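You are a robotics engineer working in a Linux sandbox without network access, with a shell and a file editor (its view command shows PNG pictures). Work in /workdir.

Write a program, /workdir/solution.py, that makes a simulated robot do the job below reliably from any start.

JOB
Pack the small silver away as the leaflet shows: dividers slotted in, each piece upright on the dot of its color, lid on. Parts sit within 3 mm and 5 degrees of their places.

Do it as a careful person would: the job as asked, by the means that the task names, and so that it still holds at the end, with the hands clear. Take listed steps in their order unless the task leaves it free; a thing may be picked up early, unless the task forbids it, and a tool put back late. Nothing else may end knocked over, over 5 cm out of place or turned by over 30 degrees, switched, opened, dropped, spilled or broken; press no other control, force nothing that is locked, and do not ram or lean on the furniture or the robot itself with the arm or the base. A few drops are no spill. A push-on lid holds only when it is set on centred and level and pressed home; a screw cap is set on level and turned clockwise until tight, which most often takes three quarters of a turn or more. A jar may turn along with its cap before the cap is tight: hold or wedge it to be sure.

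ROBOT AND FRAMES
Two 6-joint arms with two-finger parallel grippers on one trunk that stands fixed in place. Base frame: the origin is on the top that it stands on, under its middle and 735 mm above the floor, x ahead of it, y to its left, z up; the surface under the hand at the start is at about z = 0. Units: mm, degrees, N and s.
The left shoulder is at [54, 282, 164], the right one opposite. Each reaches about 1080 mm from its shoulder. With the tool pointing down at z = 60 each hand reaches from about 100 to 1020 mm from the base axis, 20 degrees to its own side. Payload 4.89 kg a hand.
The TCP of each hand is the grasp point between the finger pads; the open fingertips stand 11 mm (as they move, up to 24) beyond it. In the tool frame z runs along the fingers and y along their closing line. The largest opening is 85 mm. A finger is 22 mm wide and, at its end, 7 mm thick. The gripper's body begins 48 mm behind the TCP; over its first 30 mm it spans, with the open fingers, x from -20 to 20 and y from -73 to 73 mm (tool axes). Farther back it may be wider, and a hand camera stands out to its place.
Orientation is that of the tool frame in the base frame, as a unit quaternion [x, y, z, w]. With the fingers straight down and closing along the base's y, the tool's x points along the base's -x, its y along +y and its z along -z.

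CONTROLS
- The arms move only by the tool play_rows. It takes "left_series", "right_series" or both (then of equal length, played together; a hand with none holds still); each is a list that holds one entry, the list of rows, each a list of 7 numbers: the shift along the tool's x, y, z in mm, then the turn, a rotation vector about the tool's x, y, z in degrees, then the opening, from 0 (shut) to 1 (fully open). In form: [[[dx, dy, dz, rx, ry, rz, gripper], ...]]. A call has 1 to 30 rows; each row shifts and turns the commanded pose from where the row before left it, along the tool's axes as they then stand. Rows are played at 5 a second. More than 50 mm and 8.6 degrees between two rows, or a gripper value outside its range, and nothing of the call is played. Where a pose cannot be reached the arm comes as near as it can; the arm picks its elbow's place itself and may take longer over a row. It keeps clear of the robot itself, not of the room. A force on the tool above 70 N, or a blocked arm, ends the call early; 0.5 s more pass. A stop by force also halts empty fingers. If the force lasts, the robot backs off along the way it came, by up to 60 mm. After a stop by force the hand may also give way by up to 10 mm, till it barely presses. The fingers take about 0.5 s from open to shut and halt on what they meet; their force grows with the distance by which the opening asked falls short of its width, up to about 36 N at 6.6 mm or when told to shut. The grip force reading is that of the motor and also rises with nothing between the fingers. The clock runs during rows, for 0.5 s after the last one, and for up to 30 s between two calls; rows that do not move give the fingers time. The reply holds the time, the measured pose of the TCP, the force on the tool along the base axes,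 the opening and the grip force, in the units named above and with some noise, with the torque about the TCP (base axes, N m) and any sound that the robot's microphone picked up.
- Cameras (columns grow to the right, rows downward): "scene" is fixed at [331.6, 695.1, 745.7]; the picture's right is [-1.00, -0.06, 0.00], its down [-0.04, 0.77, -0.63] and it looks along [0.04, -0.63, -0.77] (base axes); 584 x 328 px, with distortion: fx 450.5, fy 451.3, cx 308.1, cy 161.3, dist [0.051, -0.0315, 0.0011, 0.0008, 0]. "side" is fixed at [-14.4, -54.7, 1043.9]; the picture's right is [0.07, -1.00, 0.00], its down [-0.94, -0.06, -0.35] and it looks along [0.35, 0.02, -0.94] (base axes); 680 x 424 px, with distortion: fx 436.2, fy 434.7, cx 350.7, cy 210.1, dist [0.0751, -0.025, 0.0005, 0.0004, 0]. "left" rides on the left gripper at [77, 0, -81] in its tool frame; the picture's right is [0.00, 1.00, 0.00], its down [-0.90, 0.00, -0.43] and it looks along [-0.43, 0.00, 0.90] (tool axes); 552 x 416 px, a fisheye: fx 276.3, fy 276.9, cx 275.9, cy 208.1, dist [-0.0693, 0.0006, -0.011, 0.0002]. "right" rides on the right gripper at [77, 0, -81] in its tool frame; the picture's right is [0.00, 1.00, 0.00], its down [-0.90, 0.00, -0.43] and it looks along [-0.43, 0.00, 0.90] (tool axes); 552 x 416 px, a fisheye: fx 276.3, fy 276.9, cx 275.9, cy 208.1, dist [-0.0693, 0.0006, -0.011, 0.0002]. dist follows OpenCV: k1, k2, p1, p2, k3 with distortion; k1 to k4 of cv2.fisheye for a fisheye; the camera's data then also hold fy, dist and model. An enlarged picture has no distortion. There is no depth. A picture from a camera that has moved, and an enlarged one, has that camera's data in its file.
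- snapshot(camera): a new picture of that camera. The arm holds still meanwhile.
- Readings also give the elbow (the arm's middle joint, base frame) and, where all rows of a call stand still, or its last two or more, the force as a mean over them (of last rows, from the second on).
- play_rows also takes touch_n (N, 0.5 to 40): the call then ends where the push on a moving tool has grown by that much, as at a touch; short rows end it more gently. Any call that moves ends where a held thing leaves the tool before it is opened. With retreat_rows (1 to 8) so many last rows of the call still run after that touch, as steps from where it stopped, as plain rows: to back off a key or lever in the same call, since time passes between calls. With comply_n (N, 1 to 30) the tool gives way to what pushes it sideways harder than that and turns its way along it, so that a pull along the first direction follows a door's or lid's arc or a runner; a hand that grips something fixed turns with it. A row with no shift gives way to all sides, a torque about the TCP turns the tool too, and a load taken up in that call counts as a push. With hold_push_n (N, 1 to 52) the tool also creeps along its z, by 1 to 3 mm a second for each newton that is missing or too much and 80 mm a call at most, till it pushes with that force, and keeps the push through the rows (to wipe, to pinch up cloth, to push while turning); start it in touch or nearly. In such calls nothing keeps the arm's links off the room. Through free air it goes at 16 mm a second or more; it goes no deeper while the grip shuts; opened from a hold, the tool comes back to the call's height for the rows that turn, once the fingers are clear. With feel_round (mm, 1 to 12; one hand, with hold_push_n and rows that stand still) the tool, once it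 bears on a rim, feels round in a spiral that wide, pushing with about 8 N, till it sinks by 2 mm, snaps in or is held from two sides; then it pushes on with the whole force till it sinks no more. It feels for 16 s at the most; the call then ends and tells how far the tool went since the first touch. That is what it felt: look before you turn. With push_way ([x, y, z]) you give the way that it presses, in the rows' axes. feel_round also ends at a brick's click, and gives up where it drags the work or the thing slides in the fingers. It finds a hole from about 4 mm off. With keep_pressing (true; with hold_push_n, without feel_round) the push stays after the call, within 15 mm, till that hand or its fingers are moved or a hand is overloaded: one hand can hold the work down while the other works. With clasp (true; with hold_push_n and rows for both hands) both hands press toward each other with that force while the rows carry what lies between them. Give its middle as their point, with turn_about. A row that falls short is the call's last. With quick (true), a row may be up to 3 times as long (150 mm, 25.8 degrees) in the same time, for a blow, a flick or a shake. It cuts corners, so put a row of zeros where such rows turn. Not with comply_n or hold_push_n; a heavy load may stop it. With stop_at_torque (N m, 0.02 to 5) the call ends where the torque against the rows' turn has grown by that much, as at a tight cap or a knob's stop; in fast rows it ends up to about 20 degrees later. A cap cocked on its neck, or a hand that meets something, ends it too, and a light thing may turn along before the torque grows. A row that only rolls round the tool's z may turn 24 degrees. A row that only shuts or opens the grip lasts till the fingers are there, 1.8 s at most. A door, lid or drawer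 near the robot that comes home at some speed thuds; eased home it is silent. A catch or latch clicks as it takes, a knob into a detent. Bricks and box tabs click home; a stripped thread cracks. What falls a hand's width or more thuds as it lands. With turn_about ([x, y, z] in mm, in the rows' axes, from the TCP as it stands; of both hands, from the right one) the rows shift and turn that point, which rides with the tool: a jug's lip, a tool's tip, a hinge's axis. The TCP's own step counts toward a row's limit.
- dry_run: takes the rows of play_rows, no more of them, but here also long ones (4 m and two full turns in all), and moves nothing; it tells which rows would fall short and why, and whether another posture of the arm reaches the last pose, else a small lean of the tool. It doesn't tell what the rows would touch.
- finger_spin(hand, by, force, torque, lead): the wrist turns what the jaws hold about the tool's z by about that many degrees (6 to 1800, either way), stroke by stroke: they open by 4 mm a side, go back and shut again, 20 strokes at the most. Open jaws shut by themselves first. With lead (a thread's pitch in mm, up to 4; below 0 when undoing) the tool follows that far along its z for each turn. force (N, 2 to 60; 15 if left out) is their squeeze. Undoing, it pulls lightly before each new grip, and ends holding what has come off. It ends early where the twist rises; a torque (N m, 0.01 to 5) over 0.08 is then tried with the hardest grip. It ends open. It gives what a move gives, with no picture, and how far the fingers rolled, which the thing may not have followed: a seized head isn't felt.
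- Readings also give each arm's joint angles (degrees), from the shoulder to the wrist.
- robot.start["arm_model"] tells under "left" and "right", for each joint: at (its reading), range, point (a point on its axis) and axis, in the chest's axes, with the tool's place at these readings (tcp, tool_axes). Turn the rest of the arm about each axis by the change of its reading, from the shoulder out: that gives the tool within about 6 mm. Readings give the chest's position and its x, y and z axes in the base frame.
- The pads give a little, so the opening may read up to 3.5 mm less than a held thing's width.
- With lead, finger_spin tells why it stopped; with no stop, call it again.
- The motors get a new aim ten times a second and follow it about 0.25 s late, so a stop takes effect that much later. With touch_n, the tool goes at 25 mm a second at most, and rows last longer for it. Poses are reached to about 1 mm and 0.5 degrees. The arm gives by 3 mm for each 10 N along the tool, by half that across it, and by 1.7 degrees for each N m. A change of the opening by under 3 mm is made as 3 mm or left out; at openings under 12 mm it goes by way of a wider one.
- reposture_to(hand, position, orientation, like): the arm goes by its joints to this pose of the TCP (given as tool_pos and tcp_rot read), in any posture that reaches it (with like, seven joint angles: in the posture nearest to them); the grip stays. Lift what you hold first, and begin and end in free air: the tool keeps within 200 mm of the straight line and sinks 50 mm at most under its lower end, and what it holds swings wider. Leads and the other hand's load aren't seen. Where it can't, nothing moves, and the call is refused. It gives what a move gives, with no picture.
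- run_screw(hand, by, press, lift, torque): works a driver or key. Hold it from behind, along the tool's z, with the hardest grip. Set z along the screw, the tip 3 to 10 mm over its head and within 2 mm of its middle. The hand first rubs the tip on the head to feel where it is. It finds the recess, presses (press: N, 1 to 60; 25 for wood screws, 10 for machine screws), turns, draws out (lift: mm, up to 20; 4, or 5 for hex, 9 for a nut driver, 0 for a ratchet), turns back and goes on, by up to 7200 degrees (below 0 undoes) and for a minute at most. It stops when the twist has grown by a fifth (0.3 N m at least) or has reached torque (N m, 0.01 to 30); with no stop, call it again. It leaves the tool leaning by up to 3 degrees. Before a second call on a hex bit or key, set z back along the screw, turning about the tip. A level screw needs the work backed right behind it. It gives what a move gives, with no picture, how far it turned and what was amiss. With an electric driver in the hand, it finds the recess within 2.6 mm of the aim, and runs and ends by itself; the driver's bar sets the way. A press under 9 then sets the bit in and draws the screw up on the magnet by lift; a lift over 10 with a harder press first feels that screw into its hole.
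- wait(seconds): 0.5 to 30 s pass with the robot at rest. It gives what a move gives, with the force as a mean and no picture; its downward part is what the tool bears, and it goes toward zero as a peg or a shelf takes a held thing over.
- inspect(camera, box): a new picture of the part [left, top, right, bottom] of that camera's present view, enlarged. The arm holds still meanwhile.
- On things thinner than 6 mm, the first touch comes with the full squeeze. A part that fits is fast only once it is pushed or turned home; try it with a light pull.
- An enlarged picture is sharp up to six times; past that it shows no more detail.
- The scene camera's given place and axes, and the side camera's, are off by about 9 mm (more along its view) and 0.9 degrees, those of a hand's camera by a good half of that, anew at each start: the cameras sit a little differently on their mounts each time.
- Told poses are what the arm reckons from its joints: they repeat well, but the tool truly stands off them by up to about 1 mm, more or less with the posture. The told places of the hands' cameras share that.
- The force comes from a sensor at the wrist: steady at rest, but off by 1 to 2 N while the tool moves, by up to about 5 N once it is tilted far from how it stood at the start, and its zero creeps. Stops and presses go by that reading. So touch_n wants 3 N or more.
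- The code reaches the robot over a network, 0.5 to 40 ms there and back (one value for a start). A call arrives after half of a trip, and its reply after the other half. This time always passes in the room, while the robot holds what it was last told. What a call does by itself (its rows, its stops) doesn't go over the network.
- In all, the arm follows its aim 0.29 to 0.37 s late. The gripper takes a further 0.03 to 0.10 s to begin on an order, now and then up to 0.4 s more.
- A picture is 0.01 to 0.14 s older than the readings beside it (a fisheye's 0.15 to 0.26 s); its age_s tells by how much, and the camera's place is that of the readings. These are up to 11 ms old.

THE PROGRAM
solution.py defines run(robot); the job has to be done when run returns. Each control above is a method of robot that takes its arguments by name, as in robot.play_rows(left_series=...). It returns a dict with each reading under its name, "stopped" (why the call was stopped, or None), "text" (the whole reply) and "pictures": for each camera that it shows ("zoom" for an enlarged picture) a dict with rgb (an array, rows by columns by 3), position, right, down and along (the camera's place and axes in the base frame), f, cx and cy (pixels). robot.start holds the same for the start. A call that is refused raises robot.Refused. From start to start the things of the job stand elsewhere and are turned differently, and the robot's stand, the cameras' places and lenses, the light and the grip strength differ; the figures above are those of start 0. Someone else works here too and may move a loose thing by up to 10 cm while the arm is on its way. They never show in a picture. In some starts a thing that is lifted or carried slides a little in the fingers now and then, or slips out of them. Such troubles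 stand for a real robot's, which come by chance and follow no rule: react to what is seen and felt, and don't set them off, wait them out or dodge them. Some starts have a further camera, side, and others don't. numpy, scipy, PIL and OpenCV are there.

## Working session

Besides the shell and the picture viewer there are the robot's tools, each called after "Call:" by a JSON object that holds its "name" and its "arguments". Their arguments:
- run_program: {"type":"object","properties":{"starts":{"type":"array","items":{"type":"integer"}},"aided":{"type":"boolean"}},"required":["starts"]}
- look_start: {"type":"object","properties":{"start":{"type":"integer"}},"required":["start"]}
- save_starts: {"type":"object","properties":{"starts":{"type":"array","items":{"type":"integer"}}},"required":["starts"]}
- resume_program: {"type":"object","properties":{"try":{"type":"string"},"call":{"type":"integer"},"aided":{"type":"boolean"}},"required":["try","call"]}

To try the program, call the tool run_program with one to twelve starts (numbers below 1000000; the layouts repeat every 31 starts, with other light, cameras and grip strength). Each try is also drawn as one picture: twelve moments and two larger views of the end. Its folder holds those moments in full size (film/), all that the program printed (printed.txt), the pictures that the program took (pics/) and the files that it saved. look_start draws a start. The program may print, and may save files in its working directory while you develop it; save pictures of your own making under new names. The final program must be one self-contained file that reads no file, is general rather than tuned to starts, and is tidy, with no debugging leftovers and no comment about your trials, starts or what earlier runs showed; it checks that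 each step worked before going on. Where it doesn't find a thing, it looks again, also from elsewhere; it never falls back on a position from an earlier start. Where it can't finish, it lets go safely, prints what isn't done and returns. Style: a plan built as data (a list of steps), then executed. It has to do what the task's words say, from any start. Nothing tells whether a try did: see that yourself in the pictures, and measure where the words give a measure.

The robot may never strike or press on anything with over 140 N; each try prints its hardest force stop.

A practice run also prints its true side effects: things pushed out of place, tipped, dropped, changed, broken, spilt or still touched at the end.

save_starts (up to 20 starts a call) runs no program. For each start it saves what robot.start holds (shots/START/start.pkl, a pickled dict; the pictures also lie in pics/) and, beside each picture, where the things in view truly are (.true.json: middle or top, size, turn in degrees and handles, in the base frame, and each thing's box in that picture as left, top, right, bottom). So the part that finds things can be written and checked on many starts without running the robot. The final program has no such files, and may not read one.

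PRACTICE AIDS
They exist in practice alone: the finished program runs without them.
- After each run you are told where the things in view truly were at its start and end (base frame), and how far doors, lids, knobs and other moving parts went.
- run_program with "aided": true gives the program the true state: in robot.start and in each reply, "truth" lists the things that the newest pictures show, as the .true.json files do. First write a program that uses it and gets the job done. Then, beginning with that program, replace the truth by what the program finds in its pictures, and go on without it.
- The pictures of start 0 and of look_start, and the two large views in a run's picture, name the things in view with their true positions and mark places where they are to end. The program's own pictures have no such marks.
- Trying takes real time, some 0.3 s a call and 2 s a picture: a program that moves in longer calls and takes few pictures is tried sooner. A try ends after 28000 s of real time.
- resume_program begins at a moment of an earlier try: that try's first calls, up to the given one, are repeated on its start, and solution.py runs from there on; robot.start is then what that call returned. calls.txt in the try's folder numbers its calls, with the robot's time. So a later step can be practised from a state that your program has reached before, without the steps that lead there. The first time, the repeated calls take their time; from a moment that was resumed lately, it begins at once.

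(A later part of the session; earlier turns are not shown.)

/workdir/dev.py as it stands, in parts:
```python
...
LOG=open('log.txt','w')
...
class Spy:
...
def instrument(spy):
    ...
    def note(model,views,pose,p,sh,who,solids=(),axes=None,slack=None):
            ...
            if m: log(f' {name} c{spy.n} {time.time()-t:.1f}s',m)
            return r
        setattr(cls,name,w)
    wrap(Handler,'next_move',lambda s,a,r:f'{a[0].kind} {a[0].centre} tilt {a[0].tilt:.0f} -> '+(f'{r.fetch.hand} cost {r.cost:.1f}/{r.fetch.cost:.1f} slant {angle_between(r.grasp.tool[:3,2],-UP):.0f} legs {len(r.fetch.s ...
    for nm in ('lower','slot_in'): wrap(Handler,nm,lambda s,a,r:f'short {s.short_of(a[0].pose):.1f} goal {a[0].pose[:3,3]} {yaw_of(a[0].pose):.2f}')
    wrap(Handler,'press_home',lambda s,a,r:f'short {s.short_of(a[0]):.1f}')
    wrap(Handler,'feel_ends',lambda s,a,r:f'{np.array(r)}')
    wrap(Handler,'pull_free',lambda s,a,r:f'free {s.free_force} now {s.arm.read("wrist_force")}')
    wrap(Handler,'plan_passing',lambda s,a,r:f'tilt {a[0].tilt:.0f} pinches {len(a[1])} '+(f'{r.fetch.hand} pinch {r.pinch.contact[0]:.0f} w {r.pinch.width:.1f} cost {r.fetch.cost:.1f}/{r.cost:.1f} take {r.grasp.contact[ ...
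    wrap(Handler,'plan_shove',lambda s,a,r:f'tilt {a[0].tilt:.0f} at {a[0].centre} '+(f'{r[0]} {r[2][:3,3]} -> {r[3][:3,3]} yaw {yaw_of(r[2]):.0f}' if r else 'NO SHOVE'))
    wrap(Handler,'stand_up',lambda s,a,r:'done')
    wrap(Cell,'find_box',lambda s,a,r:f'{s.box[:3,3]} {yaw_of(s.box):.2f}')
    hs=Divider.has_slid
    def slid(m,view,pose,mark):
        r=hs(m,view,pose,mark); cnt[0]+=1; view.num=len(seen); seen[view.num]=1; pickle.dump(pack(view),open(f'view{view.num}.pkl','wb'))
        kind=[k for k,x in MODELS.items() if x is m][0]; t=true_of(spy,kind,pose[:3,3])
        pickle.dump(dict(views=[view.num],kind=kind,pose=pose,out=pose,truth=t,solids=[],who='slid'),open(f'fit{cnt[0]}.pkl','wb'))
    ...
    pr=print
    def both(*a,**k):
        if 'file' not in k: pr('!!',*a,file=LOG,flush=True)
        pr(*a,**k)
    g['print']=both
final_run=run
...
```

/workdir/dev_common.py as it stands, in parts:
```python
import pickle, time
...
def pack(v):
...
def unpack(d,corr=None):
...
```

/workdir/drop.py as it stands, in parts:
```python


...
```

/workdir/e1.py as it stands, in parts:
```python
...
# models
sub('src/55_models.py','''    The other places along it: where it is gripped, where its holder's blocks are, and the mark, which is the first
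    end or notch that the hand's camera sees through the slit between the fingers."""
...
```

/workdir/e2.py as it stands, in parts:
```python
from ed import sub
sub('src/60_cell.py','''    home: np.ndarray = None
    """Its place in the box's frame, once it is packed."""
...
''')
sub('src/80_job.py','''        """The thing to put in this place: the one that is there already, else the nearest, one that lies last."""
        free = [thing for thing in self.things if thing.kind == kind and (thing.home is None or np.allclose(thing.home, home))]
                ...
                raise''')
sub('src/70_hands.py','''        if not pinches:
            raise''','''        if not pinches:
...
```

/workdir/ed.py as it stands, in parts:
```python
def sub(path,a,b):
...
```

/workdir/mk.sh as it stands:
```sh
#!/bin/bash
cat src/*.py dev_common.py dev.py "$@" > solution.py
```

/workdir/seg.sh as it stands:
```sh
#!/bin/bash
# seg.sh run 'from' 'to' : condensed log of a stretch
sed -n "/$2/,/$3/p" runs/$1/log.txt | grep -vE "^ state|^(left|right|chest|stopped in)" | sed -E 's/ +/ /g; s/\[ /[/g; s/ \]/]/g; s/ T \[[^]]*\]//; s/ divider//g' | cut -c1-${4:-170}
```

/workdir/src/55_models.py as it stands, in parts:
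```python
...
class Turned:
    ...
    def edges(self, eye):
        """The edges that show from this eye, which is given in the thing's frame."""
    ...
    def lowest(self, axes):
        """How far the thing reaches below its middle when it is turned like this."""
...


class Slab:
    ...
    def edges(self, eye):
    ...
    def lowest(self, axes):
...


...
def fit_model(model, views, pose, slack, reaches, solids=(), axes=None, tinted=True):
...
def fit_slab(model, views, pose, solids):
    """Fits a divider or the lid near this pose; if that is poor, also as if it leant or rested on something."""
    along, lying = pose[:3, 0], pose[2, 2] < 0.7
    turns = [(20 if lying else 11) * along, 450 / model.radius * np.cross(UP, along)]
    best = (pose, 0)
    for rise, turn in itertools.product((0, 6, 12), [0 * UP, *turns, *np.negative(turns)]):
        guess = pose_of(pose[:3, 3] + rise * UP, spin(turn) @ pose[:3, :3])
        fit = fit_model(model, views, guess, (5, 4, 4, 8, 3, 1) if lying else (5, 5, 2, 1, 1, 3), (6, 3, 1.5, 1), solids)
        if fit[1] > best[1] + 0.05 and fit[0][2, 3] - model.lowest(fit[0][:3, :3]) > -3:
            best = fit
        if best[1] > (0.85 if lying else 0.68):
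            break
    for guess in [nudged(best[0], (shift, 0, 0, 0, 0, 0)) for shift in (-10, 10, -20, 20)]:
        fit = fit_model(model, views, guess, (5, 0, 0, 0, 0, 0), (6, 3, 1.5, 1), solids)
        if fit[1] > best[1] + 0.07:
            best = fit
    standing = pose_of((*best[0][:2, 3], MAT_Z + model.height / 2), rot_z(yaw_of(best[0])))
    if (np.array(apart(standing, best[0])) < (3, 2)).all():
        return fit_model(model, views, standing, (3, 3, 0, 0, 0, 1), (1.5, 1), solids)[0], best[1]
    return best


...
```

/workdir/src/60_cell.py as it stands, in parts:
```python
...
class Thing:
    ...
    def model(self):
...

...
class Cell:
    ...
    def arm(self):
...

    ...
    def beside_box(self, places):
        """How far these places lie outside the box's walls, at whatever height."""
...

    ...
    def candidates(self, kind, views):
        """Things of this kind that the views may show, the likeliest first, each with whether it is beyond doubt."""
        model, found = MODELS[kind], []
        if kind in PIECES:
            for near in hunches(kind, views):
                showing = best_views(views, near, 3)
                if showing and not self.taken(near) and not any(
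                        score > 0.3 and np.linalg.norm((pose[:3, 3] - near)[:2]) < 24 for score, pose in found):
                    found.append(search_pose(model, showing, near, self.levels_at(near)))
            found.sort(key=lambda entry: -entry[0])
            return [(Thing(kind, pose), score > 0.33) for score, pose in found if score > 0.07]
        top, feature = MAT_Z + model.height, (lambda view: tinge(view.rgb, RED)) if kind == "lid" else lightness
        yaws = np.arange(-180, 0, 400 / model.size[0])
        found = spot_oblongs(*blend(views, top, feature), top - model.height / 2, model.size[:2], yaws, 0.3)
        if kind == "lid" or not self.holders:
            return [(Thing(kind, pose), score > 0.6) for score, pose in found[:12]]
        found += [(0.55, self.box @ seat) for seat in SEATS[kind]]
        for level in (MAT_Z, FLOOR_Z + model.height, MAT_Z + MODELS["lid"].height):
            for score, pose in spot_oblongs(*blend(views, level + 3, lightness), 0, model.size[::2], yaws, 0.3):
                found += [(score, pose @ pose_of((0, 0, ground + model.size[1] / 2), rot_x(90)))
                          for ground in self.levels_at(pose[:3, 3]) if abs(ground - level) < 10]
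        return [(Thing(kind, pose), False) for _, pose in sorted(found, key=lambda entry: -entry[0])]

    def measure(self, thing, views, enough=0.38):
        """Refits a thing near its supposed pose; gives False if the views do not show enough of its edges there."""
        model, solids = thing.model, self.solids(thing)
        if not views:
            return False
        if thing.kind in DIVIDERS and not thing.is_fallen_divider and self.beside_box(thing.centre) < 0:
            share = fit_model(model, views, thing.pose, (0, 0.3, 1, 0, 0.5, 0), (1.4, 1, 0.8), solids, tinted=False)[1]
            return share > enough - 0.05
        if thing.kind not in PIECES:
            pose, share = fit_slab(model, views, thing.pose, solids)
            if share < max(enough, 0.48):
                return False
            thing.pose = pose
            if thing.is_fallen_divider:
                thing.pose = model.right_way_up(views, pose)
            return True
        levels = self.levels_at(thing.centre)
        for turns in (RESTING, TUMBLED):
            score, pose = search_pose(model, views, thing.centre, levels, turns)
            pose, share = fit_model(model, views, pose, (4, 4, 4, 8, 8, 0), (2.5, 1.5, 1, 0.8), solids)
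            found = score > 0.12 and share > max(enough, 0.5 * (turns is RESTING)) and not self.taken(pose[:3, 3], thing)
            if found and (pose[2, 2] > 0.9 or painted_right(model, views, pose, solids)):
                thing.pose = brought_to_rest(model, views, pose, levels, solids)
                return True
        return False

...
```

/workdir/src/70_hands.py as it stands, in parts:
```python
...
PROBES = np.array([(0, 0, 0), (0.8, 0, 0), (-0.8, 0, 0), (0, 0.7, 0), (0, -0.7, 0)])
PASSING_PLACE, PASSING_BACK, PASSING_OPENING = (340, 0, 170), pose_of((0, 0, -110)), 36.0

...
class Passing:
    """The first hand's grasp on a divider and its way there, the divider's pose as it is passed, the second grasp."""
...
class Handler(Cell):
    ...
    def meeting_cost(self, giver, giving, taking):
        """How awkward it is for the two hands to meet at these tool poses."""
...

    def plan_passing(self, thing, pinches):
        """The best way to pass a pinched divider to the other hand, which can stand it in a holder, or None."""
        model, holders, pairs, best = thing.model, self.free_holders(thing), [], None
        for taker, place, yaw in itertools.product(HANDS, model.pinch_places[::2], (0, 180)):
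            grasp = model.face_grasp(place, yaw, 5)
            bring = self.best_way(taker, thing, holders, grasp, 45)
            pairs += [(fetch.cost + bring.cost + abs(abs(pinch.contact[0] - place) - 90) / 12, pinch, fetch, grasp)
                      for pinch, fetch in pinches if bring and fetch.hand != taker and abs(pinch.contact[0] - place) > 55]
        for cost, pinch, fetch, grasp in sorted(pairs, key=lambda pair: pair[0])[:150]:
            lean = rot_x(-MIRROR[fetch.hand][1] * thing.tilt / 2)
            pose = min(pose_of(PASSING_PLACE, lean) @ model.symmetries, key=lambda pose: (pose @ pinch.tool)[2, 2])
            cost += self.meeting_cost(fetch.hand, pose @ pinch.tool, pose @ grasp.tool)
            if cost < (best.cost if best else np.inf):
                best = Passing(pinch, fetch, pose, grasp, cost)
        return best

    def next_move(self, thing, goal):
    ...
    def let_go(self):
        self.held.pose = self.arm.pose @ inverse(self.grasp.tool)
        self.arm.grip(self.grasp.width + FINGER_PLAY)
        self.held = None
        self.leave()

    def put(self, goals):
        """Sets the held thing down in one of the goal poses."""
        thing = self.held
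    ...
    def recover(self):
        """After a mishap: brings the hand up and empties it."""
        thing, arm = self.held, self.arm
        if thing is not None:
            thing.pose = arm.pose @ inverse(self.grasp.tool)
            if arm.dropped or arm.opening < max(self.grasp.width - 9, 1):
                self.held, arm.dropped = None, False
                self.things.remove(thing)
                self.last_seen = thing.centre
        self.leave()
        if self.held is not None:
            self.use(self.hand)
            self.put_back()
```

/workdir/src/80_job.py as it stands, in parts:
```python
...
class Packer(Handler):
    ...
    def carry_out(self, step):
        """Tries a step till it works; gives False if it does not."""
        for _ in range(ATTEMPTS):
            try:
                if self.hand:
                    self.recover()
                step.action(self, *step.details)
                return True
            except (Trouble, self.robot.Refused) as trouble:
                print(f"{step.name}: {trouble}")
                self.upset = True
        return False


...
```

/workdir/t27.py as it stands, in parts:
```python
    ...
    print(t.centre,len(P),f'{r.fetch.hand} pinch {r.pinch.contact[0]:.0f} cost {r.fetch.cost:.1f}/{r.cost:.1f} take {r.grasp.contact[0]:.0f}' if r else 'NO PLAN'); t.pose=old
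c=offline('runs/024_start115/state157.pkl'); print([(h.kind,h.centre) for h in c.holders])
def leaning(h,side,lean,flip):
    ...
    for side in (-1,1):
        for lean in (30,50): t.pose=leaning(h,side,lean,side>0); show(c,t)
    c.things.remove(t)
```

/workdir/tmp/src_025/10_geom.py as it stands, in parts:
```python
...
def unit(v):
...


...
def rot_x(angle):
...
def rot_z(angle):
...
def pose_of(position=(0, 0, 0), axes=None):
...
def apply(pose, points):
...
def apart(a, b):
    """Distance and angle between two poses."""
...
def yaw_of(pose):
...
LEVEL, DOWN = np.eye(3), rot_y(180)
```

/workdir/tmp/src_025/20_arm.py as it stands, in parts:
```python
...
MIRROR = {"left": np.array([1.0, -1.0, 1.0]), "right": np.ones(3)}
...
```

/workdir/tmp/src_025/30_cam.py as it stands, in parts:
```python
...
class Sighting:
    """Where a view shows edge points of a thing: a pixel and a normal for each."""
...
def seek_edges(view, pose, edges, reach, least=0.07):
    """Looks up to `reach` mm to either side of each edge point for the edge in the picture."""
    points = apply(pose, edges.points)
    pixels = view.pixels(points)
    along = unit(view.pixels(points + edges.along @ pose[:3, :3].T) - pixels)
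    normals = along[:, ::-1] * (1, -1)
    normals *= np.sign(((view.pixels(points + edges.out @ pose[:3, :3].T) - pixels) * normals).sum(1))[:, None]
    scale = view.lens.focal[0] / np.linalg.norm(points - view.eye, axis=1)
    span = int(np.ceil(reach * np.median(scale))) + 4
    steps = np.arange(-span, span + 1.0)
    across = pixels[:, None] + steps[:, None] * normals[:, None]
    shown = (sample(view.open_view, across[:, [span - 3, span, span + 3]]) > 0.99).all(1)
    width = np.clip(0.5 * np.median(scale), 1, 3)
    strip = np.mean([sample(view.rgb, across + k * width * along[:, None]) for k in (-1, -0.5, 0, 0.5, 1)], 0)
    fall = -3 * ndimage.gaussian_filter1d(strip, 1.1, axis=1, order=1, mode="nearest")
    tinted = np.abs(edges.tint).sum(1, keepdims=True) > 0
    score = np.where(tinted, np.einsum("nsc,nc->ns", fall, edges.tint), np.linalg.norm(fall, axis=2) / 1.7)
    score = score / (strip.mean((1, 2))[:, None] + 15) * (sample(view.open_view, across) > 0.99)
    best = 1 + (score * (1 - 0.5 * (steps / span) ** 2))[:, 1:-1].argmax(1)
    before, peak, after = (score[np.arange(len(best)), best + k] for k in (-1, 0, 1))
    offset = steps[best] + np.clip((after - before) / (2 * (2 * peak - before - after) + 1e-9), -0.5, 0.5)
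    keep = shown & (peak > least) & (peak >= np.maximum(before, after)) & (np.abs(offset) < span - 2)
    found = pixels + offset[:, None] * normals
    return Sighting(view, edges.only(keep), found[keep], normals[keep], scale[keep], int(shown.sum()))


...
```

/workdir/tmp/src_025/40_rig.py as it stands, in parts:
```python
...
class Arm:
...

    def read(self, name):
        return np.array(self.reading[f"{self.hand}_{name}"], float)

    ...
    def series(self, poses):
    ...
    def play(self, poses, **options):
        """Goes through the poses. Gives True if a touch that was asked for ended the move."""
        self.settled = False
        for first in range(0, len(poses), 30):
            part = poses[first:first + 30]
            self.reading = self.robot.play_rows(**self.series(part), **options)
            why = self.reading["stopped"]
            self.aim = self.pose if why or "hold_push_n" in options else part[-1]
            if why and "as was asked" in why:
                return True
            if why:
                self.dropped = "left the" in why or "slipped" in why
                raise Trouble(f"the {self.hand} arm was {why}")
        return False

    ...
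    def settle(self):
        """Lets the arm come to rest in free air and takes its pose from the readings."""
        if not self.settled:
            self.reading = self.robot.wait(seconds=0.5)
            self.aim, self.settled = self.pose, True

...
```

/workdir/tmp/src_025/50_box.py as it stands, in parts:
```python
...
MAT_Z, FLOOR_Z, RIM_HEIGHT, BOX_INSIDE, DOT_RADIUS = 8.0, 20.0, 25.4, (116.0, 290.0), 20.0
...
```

```bash
cd /workdir && ./seg.sh 026_start123 "== pack short divider 4" "== take" 150 | grep -v "fit_box\|call " | head -70; ./seg.sh 026_start122 "== pack short divider 4" "== take" 150 | grep -v "fit_box\|call " | head -50
```

```text
== pack short 4 of 4 c1089 1016s
 fit88 c1100 measure short sh=0.48 at=[228. -92. 24.2] mv=1.2/2.0 t=2.0 y=-1.1 err=[-8. -10. -10.8] tt=0
 fit89 c1106 measure short sh=0.35 at=[228. -92.1 21.8] mv=1.2/1.7 t=1.7 y=-1.1 err=[-8. -10.1 -13.2] tt=0
 next_move c1106 0.0s short [228. -92. 23.] tilt 0 -> None
!! pack short 4 of 4: no way to take the short
 fit90 c1112 slab lid sh=0.88 at=[402.5 -52.8 40.] mv=0.6/0.1 t=0.0 y=-89.9 err=[-0.5 0.2 0.] tt=0
 find_box c1121 5.9s [234.56 -52.92 20.28] 0.03
 fit91 c1127 measure short sh=0.46 at=[228. -92.1 22.5] mv=0.5/1.8 t=1.8 y=-1.1 err=[-8. -10.1 -12.5] tt=0
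 fit92 c1133 measure short sh=0.38 at=[228. -91.6 21.7] mv=1.4/1.8 t=1.8 y=-1.1 err=[-8. -9.6 -13.3] tt=0
 next_move c1133 0.0s short [228. -92. 23.] tilt 0 -> None
!! pack short 4 of 4: no way to take the short
 fit93 c1139 slab lid sh=0.83 at=[402.7 -52.8 40.] mv=0.2/0.0 t=0.0 y=-90.0 err=[-0.3 0.2 -0.] tt=0
 find_box c1148 5.6s [234.56 -52.92 20.28] 0.03
 fit94 c1154 measure short sh=0.49 at=[228. -91.3 22.9] mv=0.7/1.6 t=1.6 y=-1.1 err=[-8. -9.3 -12.1] tt=0
 next_move c1154 0.0s short [228. -92. 23.] tilt 0 -> None
!! pack short 4 of 4: no way to take the short
 fit95 c1160 slab lid sh=0.76 at=[402.5 -52.8 40.] mv=0.2/0.0 t=0.0 y=-90.0 err=[-0.5 0.2 0.] tt=0
 find_box c1169 5.7s [234.56 -52.92 20.28] 0.03
 fit96 c1175 measure short sh=0.45 at=[228. -91.7 21.9] mv=1.1/1.6 t=1.6 y=-1.1 err=[-8. -9.7 -13.1] tt=0
 fit97 c1181 measure short sh=0.31 at=[228. -91.4 22.5] mv=0.8/1.5 t=1.5 y=-1.1 err=[-8. -9.4 -12.5] tt=0
!! pack short 4 of 4: a short is not where it was
 fit98 c1187 slab lid sh=0.86 at=[402.7 -52.7 40.] mv=0.2/0.0 t=0.0 y=-90.0 err=[-0.3 0.3 -0.] tt=0
 find_box c1196 5.7s [234.56 -52.92 20.28] 0.03
 stock7 c1205 3 ['short']
 candidates c1205 3.2s short [302. 60. 9.5]90? [176. -144. 23.]0? [240. -200. 23.]0? [234. 98. 23.]0? [174. -38. 23.]0? [174. 4. 23.]0? [234.6 -139.92
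 fit99 c1211 measure short sh=0.07 at=[234.5 34.1 34.7] mv=0.6/0.5 t=0.5 y=0.0 err=[-1.5 58.1 -0.3] tt=0
 fit100 c1217 measure short sh=0.06 at=[234.5 33.9 33.7] mv=1.6/2.1 t=2.1 y=0.0 err=[-1.5 57.9 -1.3] tt=0
 fit101 c1223 slab short sh=0.59 at=[230.1 -186.4 52.7] mv=4.1/31.1 t=59.1 y=-180.0 err=[-5.9 -46.4 17.7] tt=0
 fit102 c1229 slab short sh=0.54 at=[230.7 -185.8 51.5] mv=1.5/5.8 t=115.2 y=0.0 err=[-5.3 -45.8 16.5] tt=0
 plan_shove c1229 1.2s tilt 65 at [230.74 -185.81 51.51] right [208.23 -160.24 75.22] -> [208.24 -177.24 75.22] yaw 0
 stand_up c1242 10.3s done
== pack short 4 of 4 c914 888s
 fit79 c921 slab short sh=0.82 at=[243.9 300.2 10.3] mv=2.0/9.5 t=85.5 y=1.2 err=[-0.1 2.2 0.3] tt=90
 plan_passing c921 0.6s tilt 86 pinches 8 right pinch -15 w 30.1 cost 1.8/9.8 take 45
 fit80 c925 confirm short sh=0.92 at=[244.3 298.8 10.3] mv=1.5/0.0 t=85.5 y=1.2 err=[0.3 0.8 0.3] tt=90
 fit81 c935 confirm short sh=0.92 at=[244.1 298.9 10.3] mv=0.3/0.0 t=85.5 y=1.2 err=[0.1 0.9 0.3] tt=90
 pick c945 14.1s opening 30.0 F [-0.3 0.6 0.9]
 lower c978 6.8s short 19.9 goal [390.41 267.81 23.] 179.94
 press_home c981 7.4s short 1.5
 put_back c983 18.5s done
 stand_up c983 53.3s done
 fit82 c990 slab short sh=0.96 at=[391.2 267.9 23.] mv=0.8/0.1 t=0.0 y=-180.0 err=[0.2 0.9 0.] tt=0
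 next_move c990 0.1s short [391.22 267.88 23.] tilt 0 -> left cost 7.1/3.9 slant 0 legs 2 goals 1 [235.69 84.61 35.34]
 fit83 c994 confirm short sh=1.00 at=[391.4 268.1 23.] mv=0.3/0.0 t=0.0 y=0.1 err=[0.4 1.1 0.] tt=0
 fit84 c1004 confirm short sh=0.97 at=[391.6 268. 23.] mv=0.2/0.0 t=0.0 y=0.0 err=[0.6 1. 0.] tt=0
!! pack short 4 of 4: INJECTED drop from 54
 fit85 c1016 slab lid sh=0.95 at=[402.9 -2.6 40.] mv=0.8/0.1 t=0.0 y=-90.0 err=[-0.1 0.4 0.] tt=0
 find_box c1025 5.4s [234.64 -2.69 20.29] 0.02
 stock7 c1034 3 ['short']
 candidates c1034 2.8s short [394. 254. 9.5]90? [234.67 -89.69 35.29]0? [234.65 -31.69 35.29]0? [234.63 26.31 35.29]0? [234.61 84.31 35.29]0? [606. 55
 fit86 c1040 slab short sh=0.79 at=[393.6 252.7 16.9] mv=7.6/30.2 t=59.8 y=-180.0 err=[-0.4 0.7 -0.1] tt=120
 fit87 c1046 slab short sh=0.95 at=[393.3 252.7 17.] mv=0.3/0.1 t=120.2 y=-0.0 err=[-0.7 0.7 0.] tt=120
 plan_shove c1046 1.4s tilt 120 at [393.26 252.71 17.] left [393.28 277.67 41.87] -> [393.27 260.67 41.87] yaw 180
 stand_up c1059 8.5s done
 fit88 c1066 slab short sh=0.83 at=[393.5 245. 9.9] mv=6.3/5.6 t=84.4 y=0.0 err=[-0.5 1. -0.1] tt=90
 plan_passing c1066 0.6s tilt 84 pinches 15 left pinch -15 w 30.1 cost 1.6/9.8 take 45
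 fit89 c1070 confirm short sh=0.90 at=[393.4 244.4 9.9] mv=0.6/0.0 t=84.4 y=0.0 err=[-0.6 0.4 -0.1] tt=90
 fit90 c1080 confirm short sh=0.84 at=[394.6 244.5 9.9] mv=1.3/0.0 t=84.4 y=0.1 err=[0.6 0.5 -0.1] tt=90
!! pack short 4 of 4: the fingers missed the short
 fit91 c1098 slab lid sh=0.88 at=[402.8 -3. 40.] mv=0.4/0.0 t=0.0 y=-90.0 err=[-0.2 0. 0.] tt=0
 find_box c1111 11.6s [235.76 -2.39 20.34] 0.04
 fit92 c1117 slab short sh=0.81 at=[394.1 244.5 10.2] mv=0.6/1.1 t=85.4 y=-0.3 err=[0.1 1.5 0.2] tt=90
 plan_passing c1117 0.7s tilt 85 pinches 15 left pinch -15 w 30.1 cost 0.9/8.9 take 45
 fit93 c1124 confirm short sh=0.93 at=[393.8 243.2 10.2] mv=1.4/0.0 t=85.4 y=-0.3 err=[-0.2 0.2 0.2] tt=90
 fit94 c1134 confirm short sh=0.90 at=[393.7 243.3 10.2] mv=0.1/0.0 t=85.4 y=-0.3 err=[-0.3 0.3 0.2] tt=90
 pick c1140 19.0s opening 30.0 F [0.2 0.3 -0.5]
 lower c1173 9.4s short 0.5 goal [390.41 267.81 23.] -0.06
 press_home c1174 1.8s short 0.3
 put_back c1176 16.8s done
 stand_up c1176 59.3s done
 fit95 c1183 slab short sh=0.97 at=[391.7 269. 23.] mv=1.8/0.2 t=0.0 y=-0.2 err=[-0.3 2. 0.] tt=0
 next_move c1183 0.1s short [391.71 268.99 23.] tilt 0 -> right cost 7.3/4.0 slant 0 legs 2 goals 1 [235.69 84.61 35.34]
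 fit96 c1187 confirm short sh=0.99 at=[392. 268.7 23.] mv=0.4/0.0 t=0.0 y=-0.3 err=[0. 1.7 0.] tt=0
 fit97 c1197 confirm short sh=0.98 at=[392. 268.3 23.] mv=0.5/0.0 t=0.0 y=-0.3 err=[-0. 1.3 0.] tt=0
 pick c1199 10.1s opening 2.8 F [-0.3 0.1 1.5]
 fit98 c1203 has_slid False err=[1. 0.8 -0.2] ttilt=0
 fit99 c1214 has_slid False err=[1.2 1.2 -0.4] ttilt=0
 slot_in c1221 13.9s short -0.3 goal [235.69 84.61 35.34] 0.04
 feel_ends c1235 10.4s [-1.55 -0.65]
== take the hands away c1235 1146s
```

View /workdir/runs/026_start123/film.png

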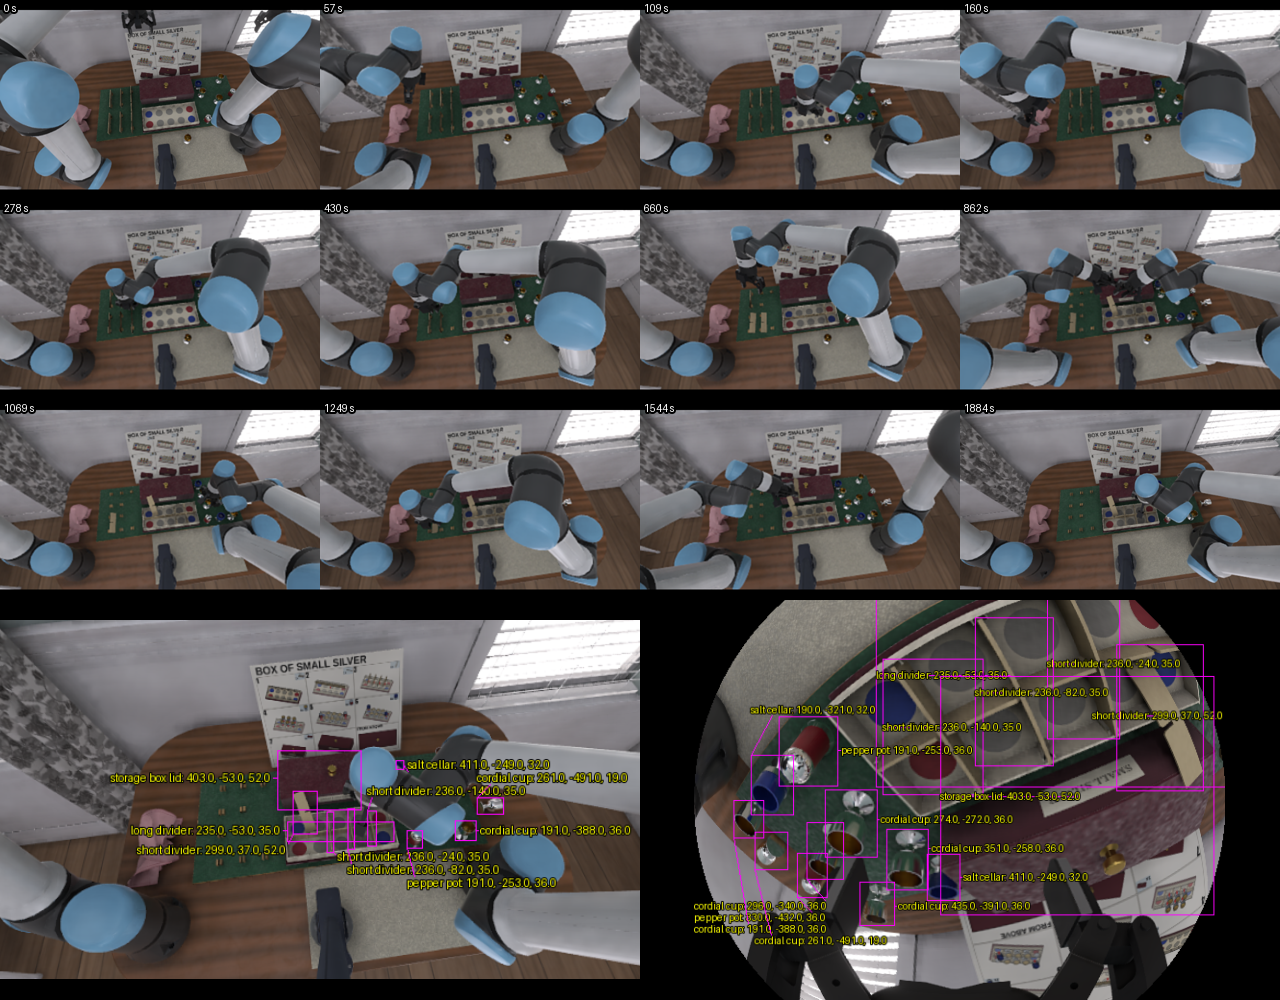

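```bash
cd /workdir && ./seg.sh 026_start123 "== pack short divider 1" "== pack short divider 4" 170 | grep -v "fit_box\|slab lid\|find_box\|hold_push" | head -90
```

```text
== pack short 1 of 4 c275 281s
 fit24 c282 slab short sh=0.92 at=[239.4 217. 23.] mv=0.3/0.0 t=0.0 y=180.0 err=[-0.6 0. 0.] tt=0
 next_move c282 0.1s short [239.44 217.03 23.] tilt 0 -> right cost 8.2/5.0 slant 0 legs 2 goals 1 [234.6 -139.92 35.28]
 fit25 c286 confirm short sh=0.99 at=[239. 216.9 23.] mv=0.5/0.0 t=0.0 y=-180.0 err=[-1. -0.1 0.] tt=0
 fit26 c296 confirm short sh=0.94 at=[239.3 217.2 23.] mv=0.4/0.0 t=0.0 y=-180.0 err=[-0.7 0.2 0.] tt=0
!! pack short 1 of 4: INJECTED drop from 66
 stock3 c326 3 ['short']
 candidates c326 4.6s short [240. 204. 9.5]90? [238. 276. 23.]0? [390. 276. 23.]0? [236. 92. 23.]0? [390. 218. 23.]0? [234.6 -139.92 35.28]0? [234.57 -81.92 35.28]0? [234
 fit28 c332 slab short sh=0.82 at=[238.3 202.1 16.9] mv=7.8/30.2 t=59.8 y=180.0 err=[-0.7 0.1 -0.1] tt=120
 fit29 c338 slab short sh=0.95 at=[389.2 217.2 23.] mv=0.4/0.0 t=0.0 y=180.0 err=[-0.8 0.2 0.] tt=0
 next_move c338 0.1s short [389.25 217.23 23.] tilt 0 -> right cost 7.8/4.4 slant 0 legs 2 goals 1 [234.6 -139.92 35.28]
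 fit30 c342 confirm short sh=1.00 at=[389.2 217.1 23.] mv=0.1/0.0 t=0.0 y=-180.0 err=[-0.8 0.1 0.] tt=0
 fit31 c352 confirm short sh=1.00 at=[389.1 217.2 23.] mv=0.1/0.0 t=0.0 y=-180.0 err=[-0.9 0.2 0.] tt=0
 pick c354 14.1s opening 2.8 F [-0.1 -1. 0.1]
 fit32 c358 has_slid False err=[-0.6 0.2 -0.4] ttilt=0
 fit33 c369 has_slid False err=[-0.5 0.2 0.] ttilt=0
 call 376 {'touch_n': 4} pos [253.1, -139.5, 55.1] F [0.2, -0.3, 1.1] touch []
 slot_in c376 21.1s short -0.4 goal [234.6 -139.92 35.28] -179.97
 call 382 {'touch_n': 5} pos [202.6, -137.0, 73.8] F [-0.1, -0.5, 1.8] touch []
 call 388 {'touch_n': 5} pos [266.7, -137.2, 73.8] F [-0.1, -0.5, 1.8] touch []
 feel_ends c390 16.9s [-1.29 -1.49]
== pack short 2 of 4 c390 402s
 fit34 c397 slab short sh=0.94 at=[239.4 276.9 23.] mv=0.2/0.0 t=0.0 y=-180.0 err=[-0.6 -0.1 0.] tt=0
 next_move c397 0.0s short [239.35 276.93 23.] tilt 0 -> right cost 8.0/4.9 slant 0 legs 2 goals 1 [234.57 -81.92 35.28]
 fit35 c401 confirm short sh=1.00 at=[239.2 276.8 23.] mv=0.1/0.0 t=0.0 y=-180.0 err=[-0.8 -0.2 0.] tt=0
 fit36 c411 confirm short sh=0.98 at=[239.3 277. 23.] mv=0.2/0.0 t=0.0 y=-180.0 err=[-0.7 0. 0.] tt=0
!! pack short 2 of 4: INJECTED drop from 50
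 stock4 c441 3 ['short']
 candidates c441 3.6s short [238. 202. 9.5]90? [244. 262. 9.5]90? [388. 276. 23.]0? [236. 92. 23.]0? [234.6 -139.92 35.28]0? [234.57 -81.92 35.28]0? [234.54 -23.92 35.28]
 fit38 c447 slab short sh=1.00 at=[238.4 202.3 16.7] mv=7.2/30.2 t=59.8 y=-180.0 err=[-0.6 0.3 -0.3] tt=120
 fit39 c453 slab short sh=1.00 at=[245.4 262.3 17.3] mv=7.9/29.3 t=119.0 y=-0.6 err=[-0.6 0.3 0.3] tt=119
 fit40 c459 slab short sh=0.91 at=[389.4 277.1 23.] mv=0.3/0.0 t=0.0 y=-180.0 err=[-0.6 0.1 0.] tt=0
 next_move c459 0.1s short [389.43 277.06 23.] tilt 0 -> right cost 8.3/5.0 slant 0 legs 2 goals 1 [234.57 -81.92 35.28]
 fit41 c463 confirm short sh=1.00 at=[389.3 277. 23.] mv=0.2/0.0 t=0.0 y=-180.0 err=[-0.7 0. 0.] tt=0
 fit42 c473 confirm short sh=1.00 at=[389.3 277.1 23.] mv=0.1/0.0 t=0.0 y=180.0 err=[-0.7 0.1 0.] tt=0
 pick c475 11.2s opening 2.8 F [0.2 -0.6 0.4]
 fit43 c479 has_slid False err=[-1. -0.1 -0.1] ttilt=0
 fit44 c490 has_slid False err=[-1.1 0.7 -0.1] ttilt=0
 call 497 {'touch_n': 4} pos [252.9, -82.0, 55.3] F [-0.1, -0.6, 1.4] touch []
 slot_in c497 20.5s short -0.3 goal [234.57 -81.92 35.28] -179.97
 call 503 {'touch_n': 5} pos [203.8, -78.4, 73.7] F [-0.2, -0.7, 1.5] touch []
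 call 509 {'touch_n': 5} pos [267.0, -79.0, 73.8] F [0.4, -0.7, 1.6] touch []
 feel_ends c511 15.8s [-1.49 -1.29]
== pack short 3 of 4 c511 514s
 fit45 c518 slab short sh=0.99 at=[238.6 202.2 16.9] mv=0.3/0.2 t=119.9 y=0.0 err=[-0.4 0.2 -0.1] tt=120
 plan_shove c518 1.6s tilt 120 at [238.56 202.23 16.86] right [238.56 227.23 41.66] -> [238.56 210.23 41.66] yaw -180
 stand_up c531 12.9s done
 fit46 c538 slab short sh=0.81 at=[238.5 194.9 9.8] mv=6.7/5.5 t=84.5 y=-0.1 err=[-0.5 0.9 -0.2] tt=90
 plan_passing c538 1.0s tilt 84 pinches 20 left pinch 15 w 30.1 cost 3.2/11.4 take -45
 fit47 c546 confirm short sh=0.92 at=[239.1 193.9 9.8] mv=1.1/0.0 t=84.5 y=-0.1 err=[0.1 -0.1 -0.2] tt=90
 fit48 c556 confirm short sh=0.91 at=[238.7 194.3 9.8] mv=0.6/0.0 t=84.5 y=-0.1 err=[-0.3 0.3 -0.2] tt=90
 call 557 {'touch_n': 4} pos [253.7, 194.0, 29.9] F [0.2, -0.6, 0.9] touch []
 pick c566 26.7s opening 30.0 F [-0.5 0.4 -0.5]
!! STOP 580 stopped in row 2 (left hand): the held thing left the tool; the commanded pose is now the measured one
STOP 580 time: 860.3
head pan, tilt: [-7.1, 62.7]
!! pack short 3 of 4: the right arm was stopped in row 2 (left hand): the held thing left the tool; the commanded pose is now the measured one
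 call 598 {'touch_n': 5} pos [323.2, 150.1, 31.7] F [-0.4, 0.0, 0.9] touch []
 lower c598 8.1s short -5.4 goal [308.01 154.31 15.] -15.09
 put_back c600 12.2s done
 fit50 c626 slab short sh=0.07 at=[309.5 152.2 9.3] mv=2.1/4.3 t=84.6 y=-10.9 err=[10.5 115.2 -42.7] tt=96
 fit51 c632 slab short sh=0.06 at=[309.9 156.5 9.7] mv=2.9/11.9 t=95.0 y=-20.1 err=[63.9 -105.5 -7.3] tt=119
!! pack short 3 of 4: a short is not where it was
 stock5 c656 3 ['short']
 candidates c656 4.3s short [240. 266. 9.5]90? [236. 94. 23.]0? [228. -92. 23.]0? [234.6 -139.92 35.28]0? [234.57 -81.92 35.28]0? [234.54 -23.92 35.28]0? [234.52 34.08 35
 fit53 c662 slab short sh=0.81 at=[245.4 262. 16.9] mv=10.0/29.0 t=61.0 y=179.5 err=[-0.6 0. -0.1] tt=119
 fit54 c668 measure short sh=0.48 at=[228. -92.4 22.9] mv=0.4/1.9 t=1.9 y=-1.1 err=[-8. -10.4 -12.1] tt=0
 fit55 c674 measure short sh=0.36 at=[228. -92.1 22.4] mv=0.7/1.8 t=1.8 y=-1.1 err=[-8. -10.1 -12.6] tt=0
 fit56 c680 measure short sh=0.46 at=[228. -92. 21.1] mv=1.9/1.7 t=1.7 y=-1.1 err=[-8. -10. -13.9] tt=0
 fit57 c686 measure short sh=0.42 at=[228. -92.3 21.6] mv=1.4/1.7 t=1.7 y=-1.1 err=[-8. -10.3 -13.4] tt=0
 next_move c686 0.0s short [228. -92. 23.] tilt 0 -> None
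 fit58 c692 measure cup sh=0.82 at=[98.9 -122.9 27.8] mv=0.5/0.2 t=0.2 y=0.0 err=[-0.1 0.1 -0.2] tt=0
 fit59 c692 brought_to_rest cup sh=0.79 at=[98.8 -122.9 28.] mv=0.1/0.0 t=0.0 y=-23.8 err=[-0.2 0.1 0.] tt=0
 fit60 c696 confirm cup sh=0.89 at=[98.6 -123.1 28.] mv=0.3/0.0 t=0.0 y=-8.8 err=[-0.4 -0.1 0.] tt=0
 fit61 c706 confirm cup sh=0.77 at=[98.8 -122.8 28.] mv=0.4/0.0 t=0.0 y=-8.8 err=[-0.2 0.2 0.] tt=0
 pick c708 9.5s opening 37.2 F [-0.4 -1.1 -0.6]
 fit62 c712 held cup sh=0.82 at=[273.4 -272.6 130.6] mv=0.0/0.0 t=0.3 y=-60.1 err=[-0.6 0.4 0.6] tt=0
 call 722 {'touch_n': 5} pos [274.2, -271.3, 65.7] F [0.2, -0.9, 1.4] touch []
 lower c722 8.8s short 0.2 goal [274. -272. 36.] -60.00
 fit63 c731 measure short sh=0.50 at=[228. -92.4 23.2] mv=0.4/1.8 t=1.8 y=-1.1 err=[-8. -10.4 -11.8] tt=0
 next_move c731 0.0s short [228. -92. 23.] tilt 0 -> None
!! pack short 3 of 4: no way to take the short
 fit65 c752 measure short sh=0.50 at=[228. -91.9 23.3] mv=0.3/1.9 t=1.9 y=-1.1 err=[-8. -9.9 -11.7] tt=0
 next_move c752 0.0s short [228. -92. 23.] tilt 0 -> None
!! pack short 3 of 4: no way to take the short
 fit67 c773 slab short sh=0.96 at=[245.3 262. 17.] mv=0.4/0.2 t=118.9 y=-0.5 err=[-0.7 0. 0.] tt=119
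 plan_shove c773 1.1s tilt 119 at [245.34 262.01 17.04] right [245.59 287.14 41.61] -> [245.45 270.14 41.61] yaw 180
 stand_up c786 9.2s done
 fit68 c793 slab short sh=0.84 at=[245.6 252.3 9.5] mv=4.3/5.3 t=84.7 y=-0.6 err=[-0.4 1.3 -0.5] tt=90
 plan_passing c793 0.7s tilt 85 pinches 15 left pinch -15 w 30.1 cost 1.4/9.4 take 45
```

```bash
cd /workdir && grep -A4 "fit90 c1080" runs/026_start122/log.txt | cut -c1-200; sed -n '1079,1092p' runs/026_start122/calls.txt | cut -c1-200; grep -A12 "STOP 580 time" runs/026_start123/log.txt | cut -c1-200; for d in runs/02[456]_*; do grep " slab .*divider" $d/log.txt | awk '{s=$0; sub(/.*sh=/,"",s); sh=substr(s,1,4); e=$0; sub(/.*err=\[/,"",e); sub(/\].*/,"",e); split(e,a," "); d=sqrt(a[1]^2+a[2]^2+a[3]^2); t=$0; sub(/.* t=/,"",t); split(t,b," "); print (b[1]>22?"lying":"standing"), (d<3.5?"true":"false"), sh}'; done | sort | awk '{k=$1" "$2; v[k]=v[k]" "$3; n[k]++} END{for(k in v){split(v[k],x," "); printf "%s n=%d:",k,n[k]; if(k~/true/){for(i=1;i<=12;i++)printf " %s",x[i]} else {for(i=(n[k]>14?n[k]-13:1);i<=n[k];i++)printf " %s",x[i]}; print ""}}'
```

```text
  fit90 c1080 confirm short divider sh=0.84 at=[394.6 244.5   9.9] mv=1.3/0.0 t=84.4 y=0.1 err=[ 0.6  0.5 -0.1] tt=90
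   call 1081 {'touch_n': 4} pos [379.1, 244.5, 30.2] F [0.7, -0.1, 0.8] T [0.04, 0.07, 0.01] touch []
!! pack short divider 4 of 4: the fingers missed the short divider
 state1091
  fit91 c1098 slab lid sh=0.88 at=[402.8  -3.   40. ] mv=0.4/0.0 t=0.0 y=-90.0 err=[-0.2  0.   0. ] tt=0
1079 1642.1 s wait
1080 1642.1 s inspect
1081 1644.6 s play_rows
1082 1645.6 s wait
1083 1646.4 s play_rows
1084 1647.4 s wait
1085 1648.3 s play_rows
1086 1649.3 s wait
1087 1650.2 s play_rows
1088 1651.2 s wait
1089 1652.6 s play_rows
1090 1654.7 s play_rows
1091 1658.8 s play_rows
1092 1659.9 s wait
STOP 580 time: 860.3
left_tool_pos: [355.3, 14.1, 189.1]
left_tcp_rot: [0.001, 0.932, -0.362, 0.001]
left_wrist_force: [-0.2, 1.4, 0.1]
left_mean force: [-0.43, -1.15, 1.98]
left_torque: [-0.03, -0.06, 0.05]
left_opening: 0.0
left_grip_force: 25.4
left_joint angles: [18.9, -5.7, 0.0, 134.9, 145.9, 50.3, 24.8]
left_elbow: [18.2, 427.1, 587.1]
right_tool_pos: [295.9, -17.2, 187.3]
right_tcp_rot: [0.001, 0.934, 0.358, -0.005]
right_wrist_force: [0.5, -0.6, -1.8]
lying false n=13: 0.06 0.07 0.14 0.14 0.17 0.20 0.21 0.36 0.53 0.54 0.59 0.65 0.86
standing false n=2: 0.75 0.94
lying true n=79: 0.65 0.69 0.72 0.74 0.75 0.76 0.76 0.77 0.78 0.79 0.79 0.80
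standing true n=228: 0.72 0.73 0.74 0.74 0.75 0.75 0.76 0.77 0.77 0.77 0.77 0.77
```

```bash
cd /workdir && cat > e3.py <<'EOF'
from ed import sub
sub('src/30_cam.py','''    points = apply(pose, edges.points)
    pixels = view.pixels(points)
    along = unit(''','''    points = apply(pose, edges.points)
    pixels = view.pixels(points)
    if len(points) == 0:
        return Sighting(view, edges, pixels, pixels, np.zeros(0), 0)
    along = unit(''')
sub('src/40_rig.py','''    def read(self, name):''','''    def note(self, reply):
        self.reading = self.other.reading = reply

    def read(self, name):''')
sub('src/40_rig.py','self.reading = self.robot.play_rows(**self.series(part), **options)','self.note(self.robot.play_rows(**self.series(part), **options))')
sub('src/40_rig.py','self.reading = self.robot.wait(seconds=0.5)','self.note(self.robot.wait(seconds=0.5))')
sub('src/40_rig.py','''self.dropped = "left the" in why or "slipped" in why''','''self.dropped = self.other.dropped = "left the" in why or "slipped" in why''')
sub('src/70_hands.py','''                self.held, arm.dropped = None, False
                self.things.remove(thing)
                self.last_seen = thing.centre
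''','''                self.held = None
                self.things.remove(thing)
                self.last_seen = thing.centre
        arm.dropped = arm.other.dropped = False
''')
sub('src/70_hands.py','PASSING_PLACE, PASSING_BACK, PASSING_OPENING = (340, 0, 170), pose_of((0, 0, -110)), 36.0','PASSING_HEIGHT, PASSING_BACK, PASSING_OPENING = 175.0, pose_of((0, 0, -110)), 36.0')
sub('src/70_hands.py','''        """The best way to pass a pinched divider to the other hand, which can stand it in a holder, or None."""''',
'''        """The best way to pass a pinched divider to the other hand, which can stand it in a holder, or None.

        The hands meet over the holders if they can, where a slip does least harm."""''')
sub('src/70_hands.py','''        for cost, pinch, fetch, grasp in sorted(pairs, key=lambda pair: pair[0])[:150]:
            lean = rot_x(-MIRROR[fetch.hand][1] * thing.tilt / 2)
            pose = min(pose_of(PASSING_PLACE, lean) @ model.symmetries, key=lambda pose: (pose @ pinch.tool)[2, 2])
            cost += self.meeting_cost(fetch.hand, pose @ pinch.tool, pose @ grasp.tool)
            if cost < (best.cost if best else np.inf):
                best = Passing(pinch, fetch, pose, grasp, cost)
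        return best
''','''        x, y, _ = np.mean([holder.centre for holder in self.holders], 0)
        for share, ahead in itertools.product((1, 0.8, 0.5, 0), (20, 80)):
            for cost, pinch, fetch, grasp in sorted(pairs, key=lambda pair: pair[0])[:80]:
                held_out = pose_of((x + ahead, share * y, PASSING_HEIGHT), rot_x(-MIRROR[fetch.hand][1] * thing.tilt / 2))
                pose = min(held_out @ model.symmetries, key=lambda pose: (pose @ pinch.tool)[2, 2])
                cost += self.meeting_cost(fetch.hand, pose @ pinch.tool, pose @ grasp.tool)
                if cost < (best.cost if best else np.inf):
                    best = Passing(pinch, fetch, pose, grasp, cost)
            if best:
                break
        return best
''')
sub('src/60_cell.py','''        if kind == "lid" or not self.holders:
            return [(Thing(kind, pose), score > 0.6) for score, pose in found[:12]]
''','''        found = [(score, pose) for score, pose in found if kind == "lid" or self.beside_box(pose[:3, 3]) > 12]
        if kind == "lid" or not self.holders:
            return [(Thing(kind, pose), score > 0.6) for score, pose in found[:12]]
''')
sub('src/60_cell.py','if share < max(enough, 0.48):','if share < max(enough, 0.48 if thing.kind == "lid" else 0.62):')
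sub('src/55_models.py','''    standing = pose_of((*best[0][:2, 3], MAT_Z + model.height / 2), rot_z(yaw_of(best[0])))
    if (np.array(apart(standing, best[0])) < (3, 2)).all():
        return fit_model(model, views, standing, (3, 3, 0, 0, 0, 1), (1.5, 1), solids)[0], best[1]
    return best
''','''    for roll, leeway in ((0, 2), (90, 7.5), (-90, 7.5)):
        axes = rot_z(yaw_of(best[0])) @ rot_x(roll)
        on_mat = pose_of((*best[0][:2, 3], MAT_Z + model.lowest(axes)), axes)
        if (np.array(apart(on_mat, best[0])) < (3, leeway)).all():
            return fit_model(model, views, on_mat, (3, 3, 0, 0, 0, 1), (1.5, 1), solids, LEVEL)[0], best[1]
    return best
''')
sub('src/80_job.py','except (Trouble, self.robot.Refused) as trouble:','except (Trouble, self.robot.Refused, ValueError, cv2.error) as trouble:')
s=open('dev.py').read()
s=s.replace("take {r.grasp.contact[0]:.0f}' if r else 'NO PLAN'","take {r.grasp.contact[0]:.0f} at {r.pose[:3,3]}' if r else 'NO PLAN'")
s=s.replace("    def both(*a,**k):\n","    def both(*a,**k):\n        e=sys.exc_info()[1]\n        if isinstance(e,(ValueError,cv2.error)): import traceback; pr(traceback.format_exc(),file=LOG,flush=True); pr('CRASH-GUARD')\n")
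open('dev.py','w').write(s)
EOF
python3 e3.py && sed -i "s/take {r.grasp.contact\[0\]:.0f}' if r/take {r.grasp.contact[0]:.0f} at {r.pose[:3,3]}' if r/; s/for lean in (30,50)/for lean in (30,)/" t27.py && python3 t27.py | cut -d'|' -f2 && sed -i 's#024_start115/state157#026_start123/state275#' t27.py && ls runs/026_start123/state*.pkl | head -3; sed -i "s#026_start123/state275#$(ls -tr runs/026_start123/state*.pkl | head -1 | sed 's#runs/##; s#.pkl##')#" t27.py; python3 t27.py | cut -d'|' -f2
```

```text
[('long divider', array([315.42, 256.66,  23.  ])), ('short divider', array([391.19, 377.43,  23.  ])), ('short divider', array([240.01, 316.48,  23.  ])), ('short divider', array([240.13, 377.83,  23.  ])), ('short divider', array([390.57, 317.51,  23.  ]))]
 [315.42 223.87   9.5 ] 3 right pinch 0 cost 7.2/10.3 take 82 at [335.46 329.18 175.  ]
 [315.42 289.45   9.5 ] 3 right pinch 0 cost 2.1/5.1 take -82 at [335.46 329.18 175.  ]
 [391.19 344.64   9.5 ] 0 NO PLAN
 [391.19 410.22   9.5 ] 18 right pinch 15 cost 3.2/12.2 take -45 at [335.46 329.18 175.  ]
 [240.01 283.69   9.5 ] 12 right pinch 15 cost 3.2/12.4 take -45 at [335.46 329.18 175.  ]
 [240.01 349.28   9.5 ] 0 NO PLAN
 [240.13 345.03   9.5 ] 10 right pinch 15 cost 3.4/12.5 take -45 at [335.46 329.18 175.  ]
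 [240.13 410.62   9.5 ] 7 right pinch 15 cost 3.5/13.3 take -45 at [335.46 329.18 175.  ]
 [390.57 284.72   9.5 ] 15 right pinch -15 cost 3.2/12.1 take 45 at [335.46 329.18 175.  ]
 [390.57 350.3    9.5 ] 15 right pinch -15 cost 3.2/12.3 take 45 at [335.46 329.18 175.  ]
runs/026_start123/state1089.pkl
runs/026_start123/state1106.pkl
runs/026_start123/state1133.pkl
[('long divider', array([314.32, 157.14,  23.  ])), ('short divider', array([239.25, 277.08,  23.  ])), ('short divider', array([239.14, 216.98,  23.  ])), ('short divider', array([389.16, 277.19,  23.  ])), ('short divider', array([389.56, 217.01,  23.  ]))]
 [314.32 124.35   9.5 ] 8 left pinch 8 cost 5.6/7.1 take -82 at [334.28 229.08 175.  ]
 [314.32 189.94   9.5 ] 4 right pinch 0 cost 2.1/4.0 take -82 at [334.28 229.08 175.  ]
 [239.25 244.28   9.5 ] 0 NO PLAN
 [239.25 309.87   9.5 ] 10 right pinch 15 cost 3.2/11.8 take -45 at [334.28 229.08 175.  ]
 [239.14 184.19   9.5 ] 20 right pinch -15 cost 3.4/12.0 take 45 at [334.28 229.08 175.  ]
 [239.14 249.78   9.5 ] 15 right pinch 15 cost 3.3/11.9 take -45 at [334.28 229.08 175.  ]
 [389.16 244.4    9.5 ] 0 NO PLAN
 [389.16 309.99   9.5 ] 15 right pinch 15 cost 3.2/11.8 take -45 at [334.28 229.08 175.  ]
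 [389.56 184.22   9.5 ] 20 right pinch -15 cost 3.2/11.8 take 45 at [334.28 229.08 175.  ]
 [389.56 249.81   9.5 ] 15 right pinch 15 cost 3.2/11.8 take -45 at [334.28 229.08 175.  ]
```

```bash
cd /workdir && ./mk.sh drop.py && python3 -c "import ast;ast.parse(open('solution.py').read())"
```

```text
(no output)
```

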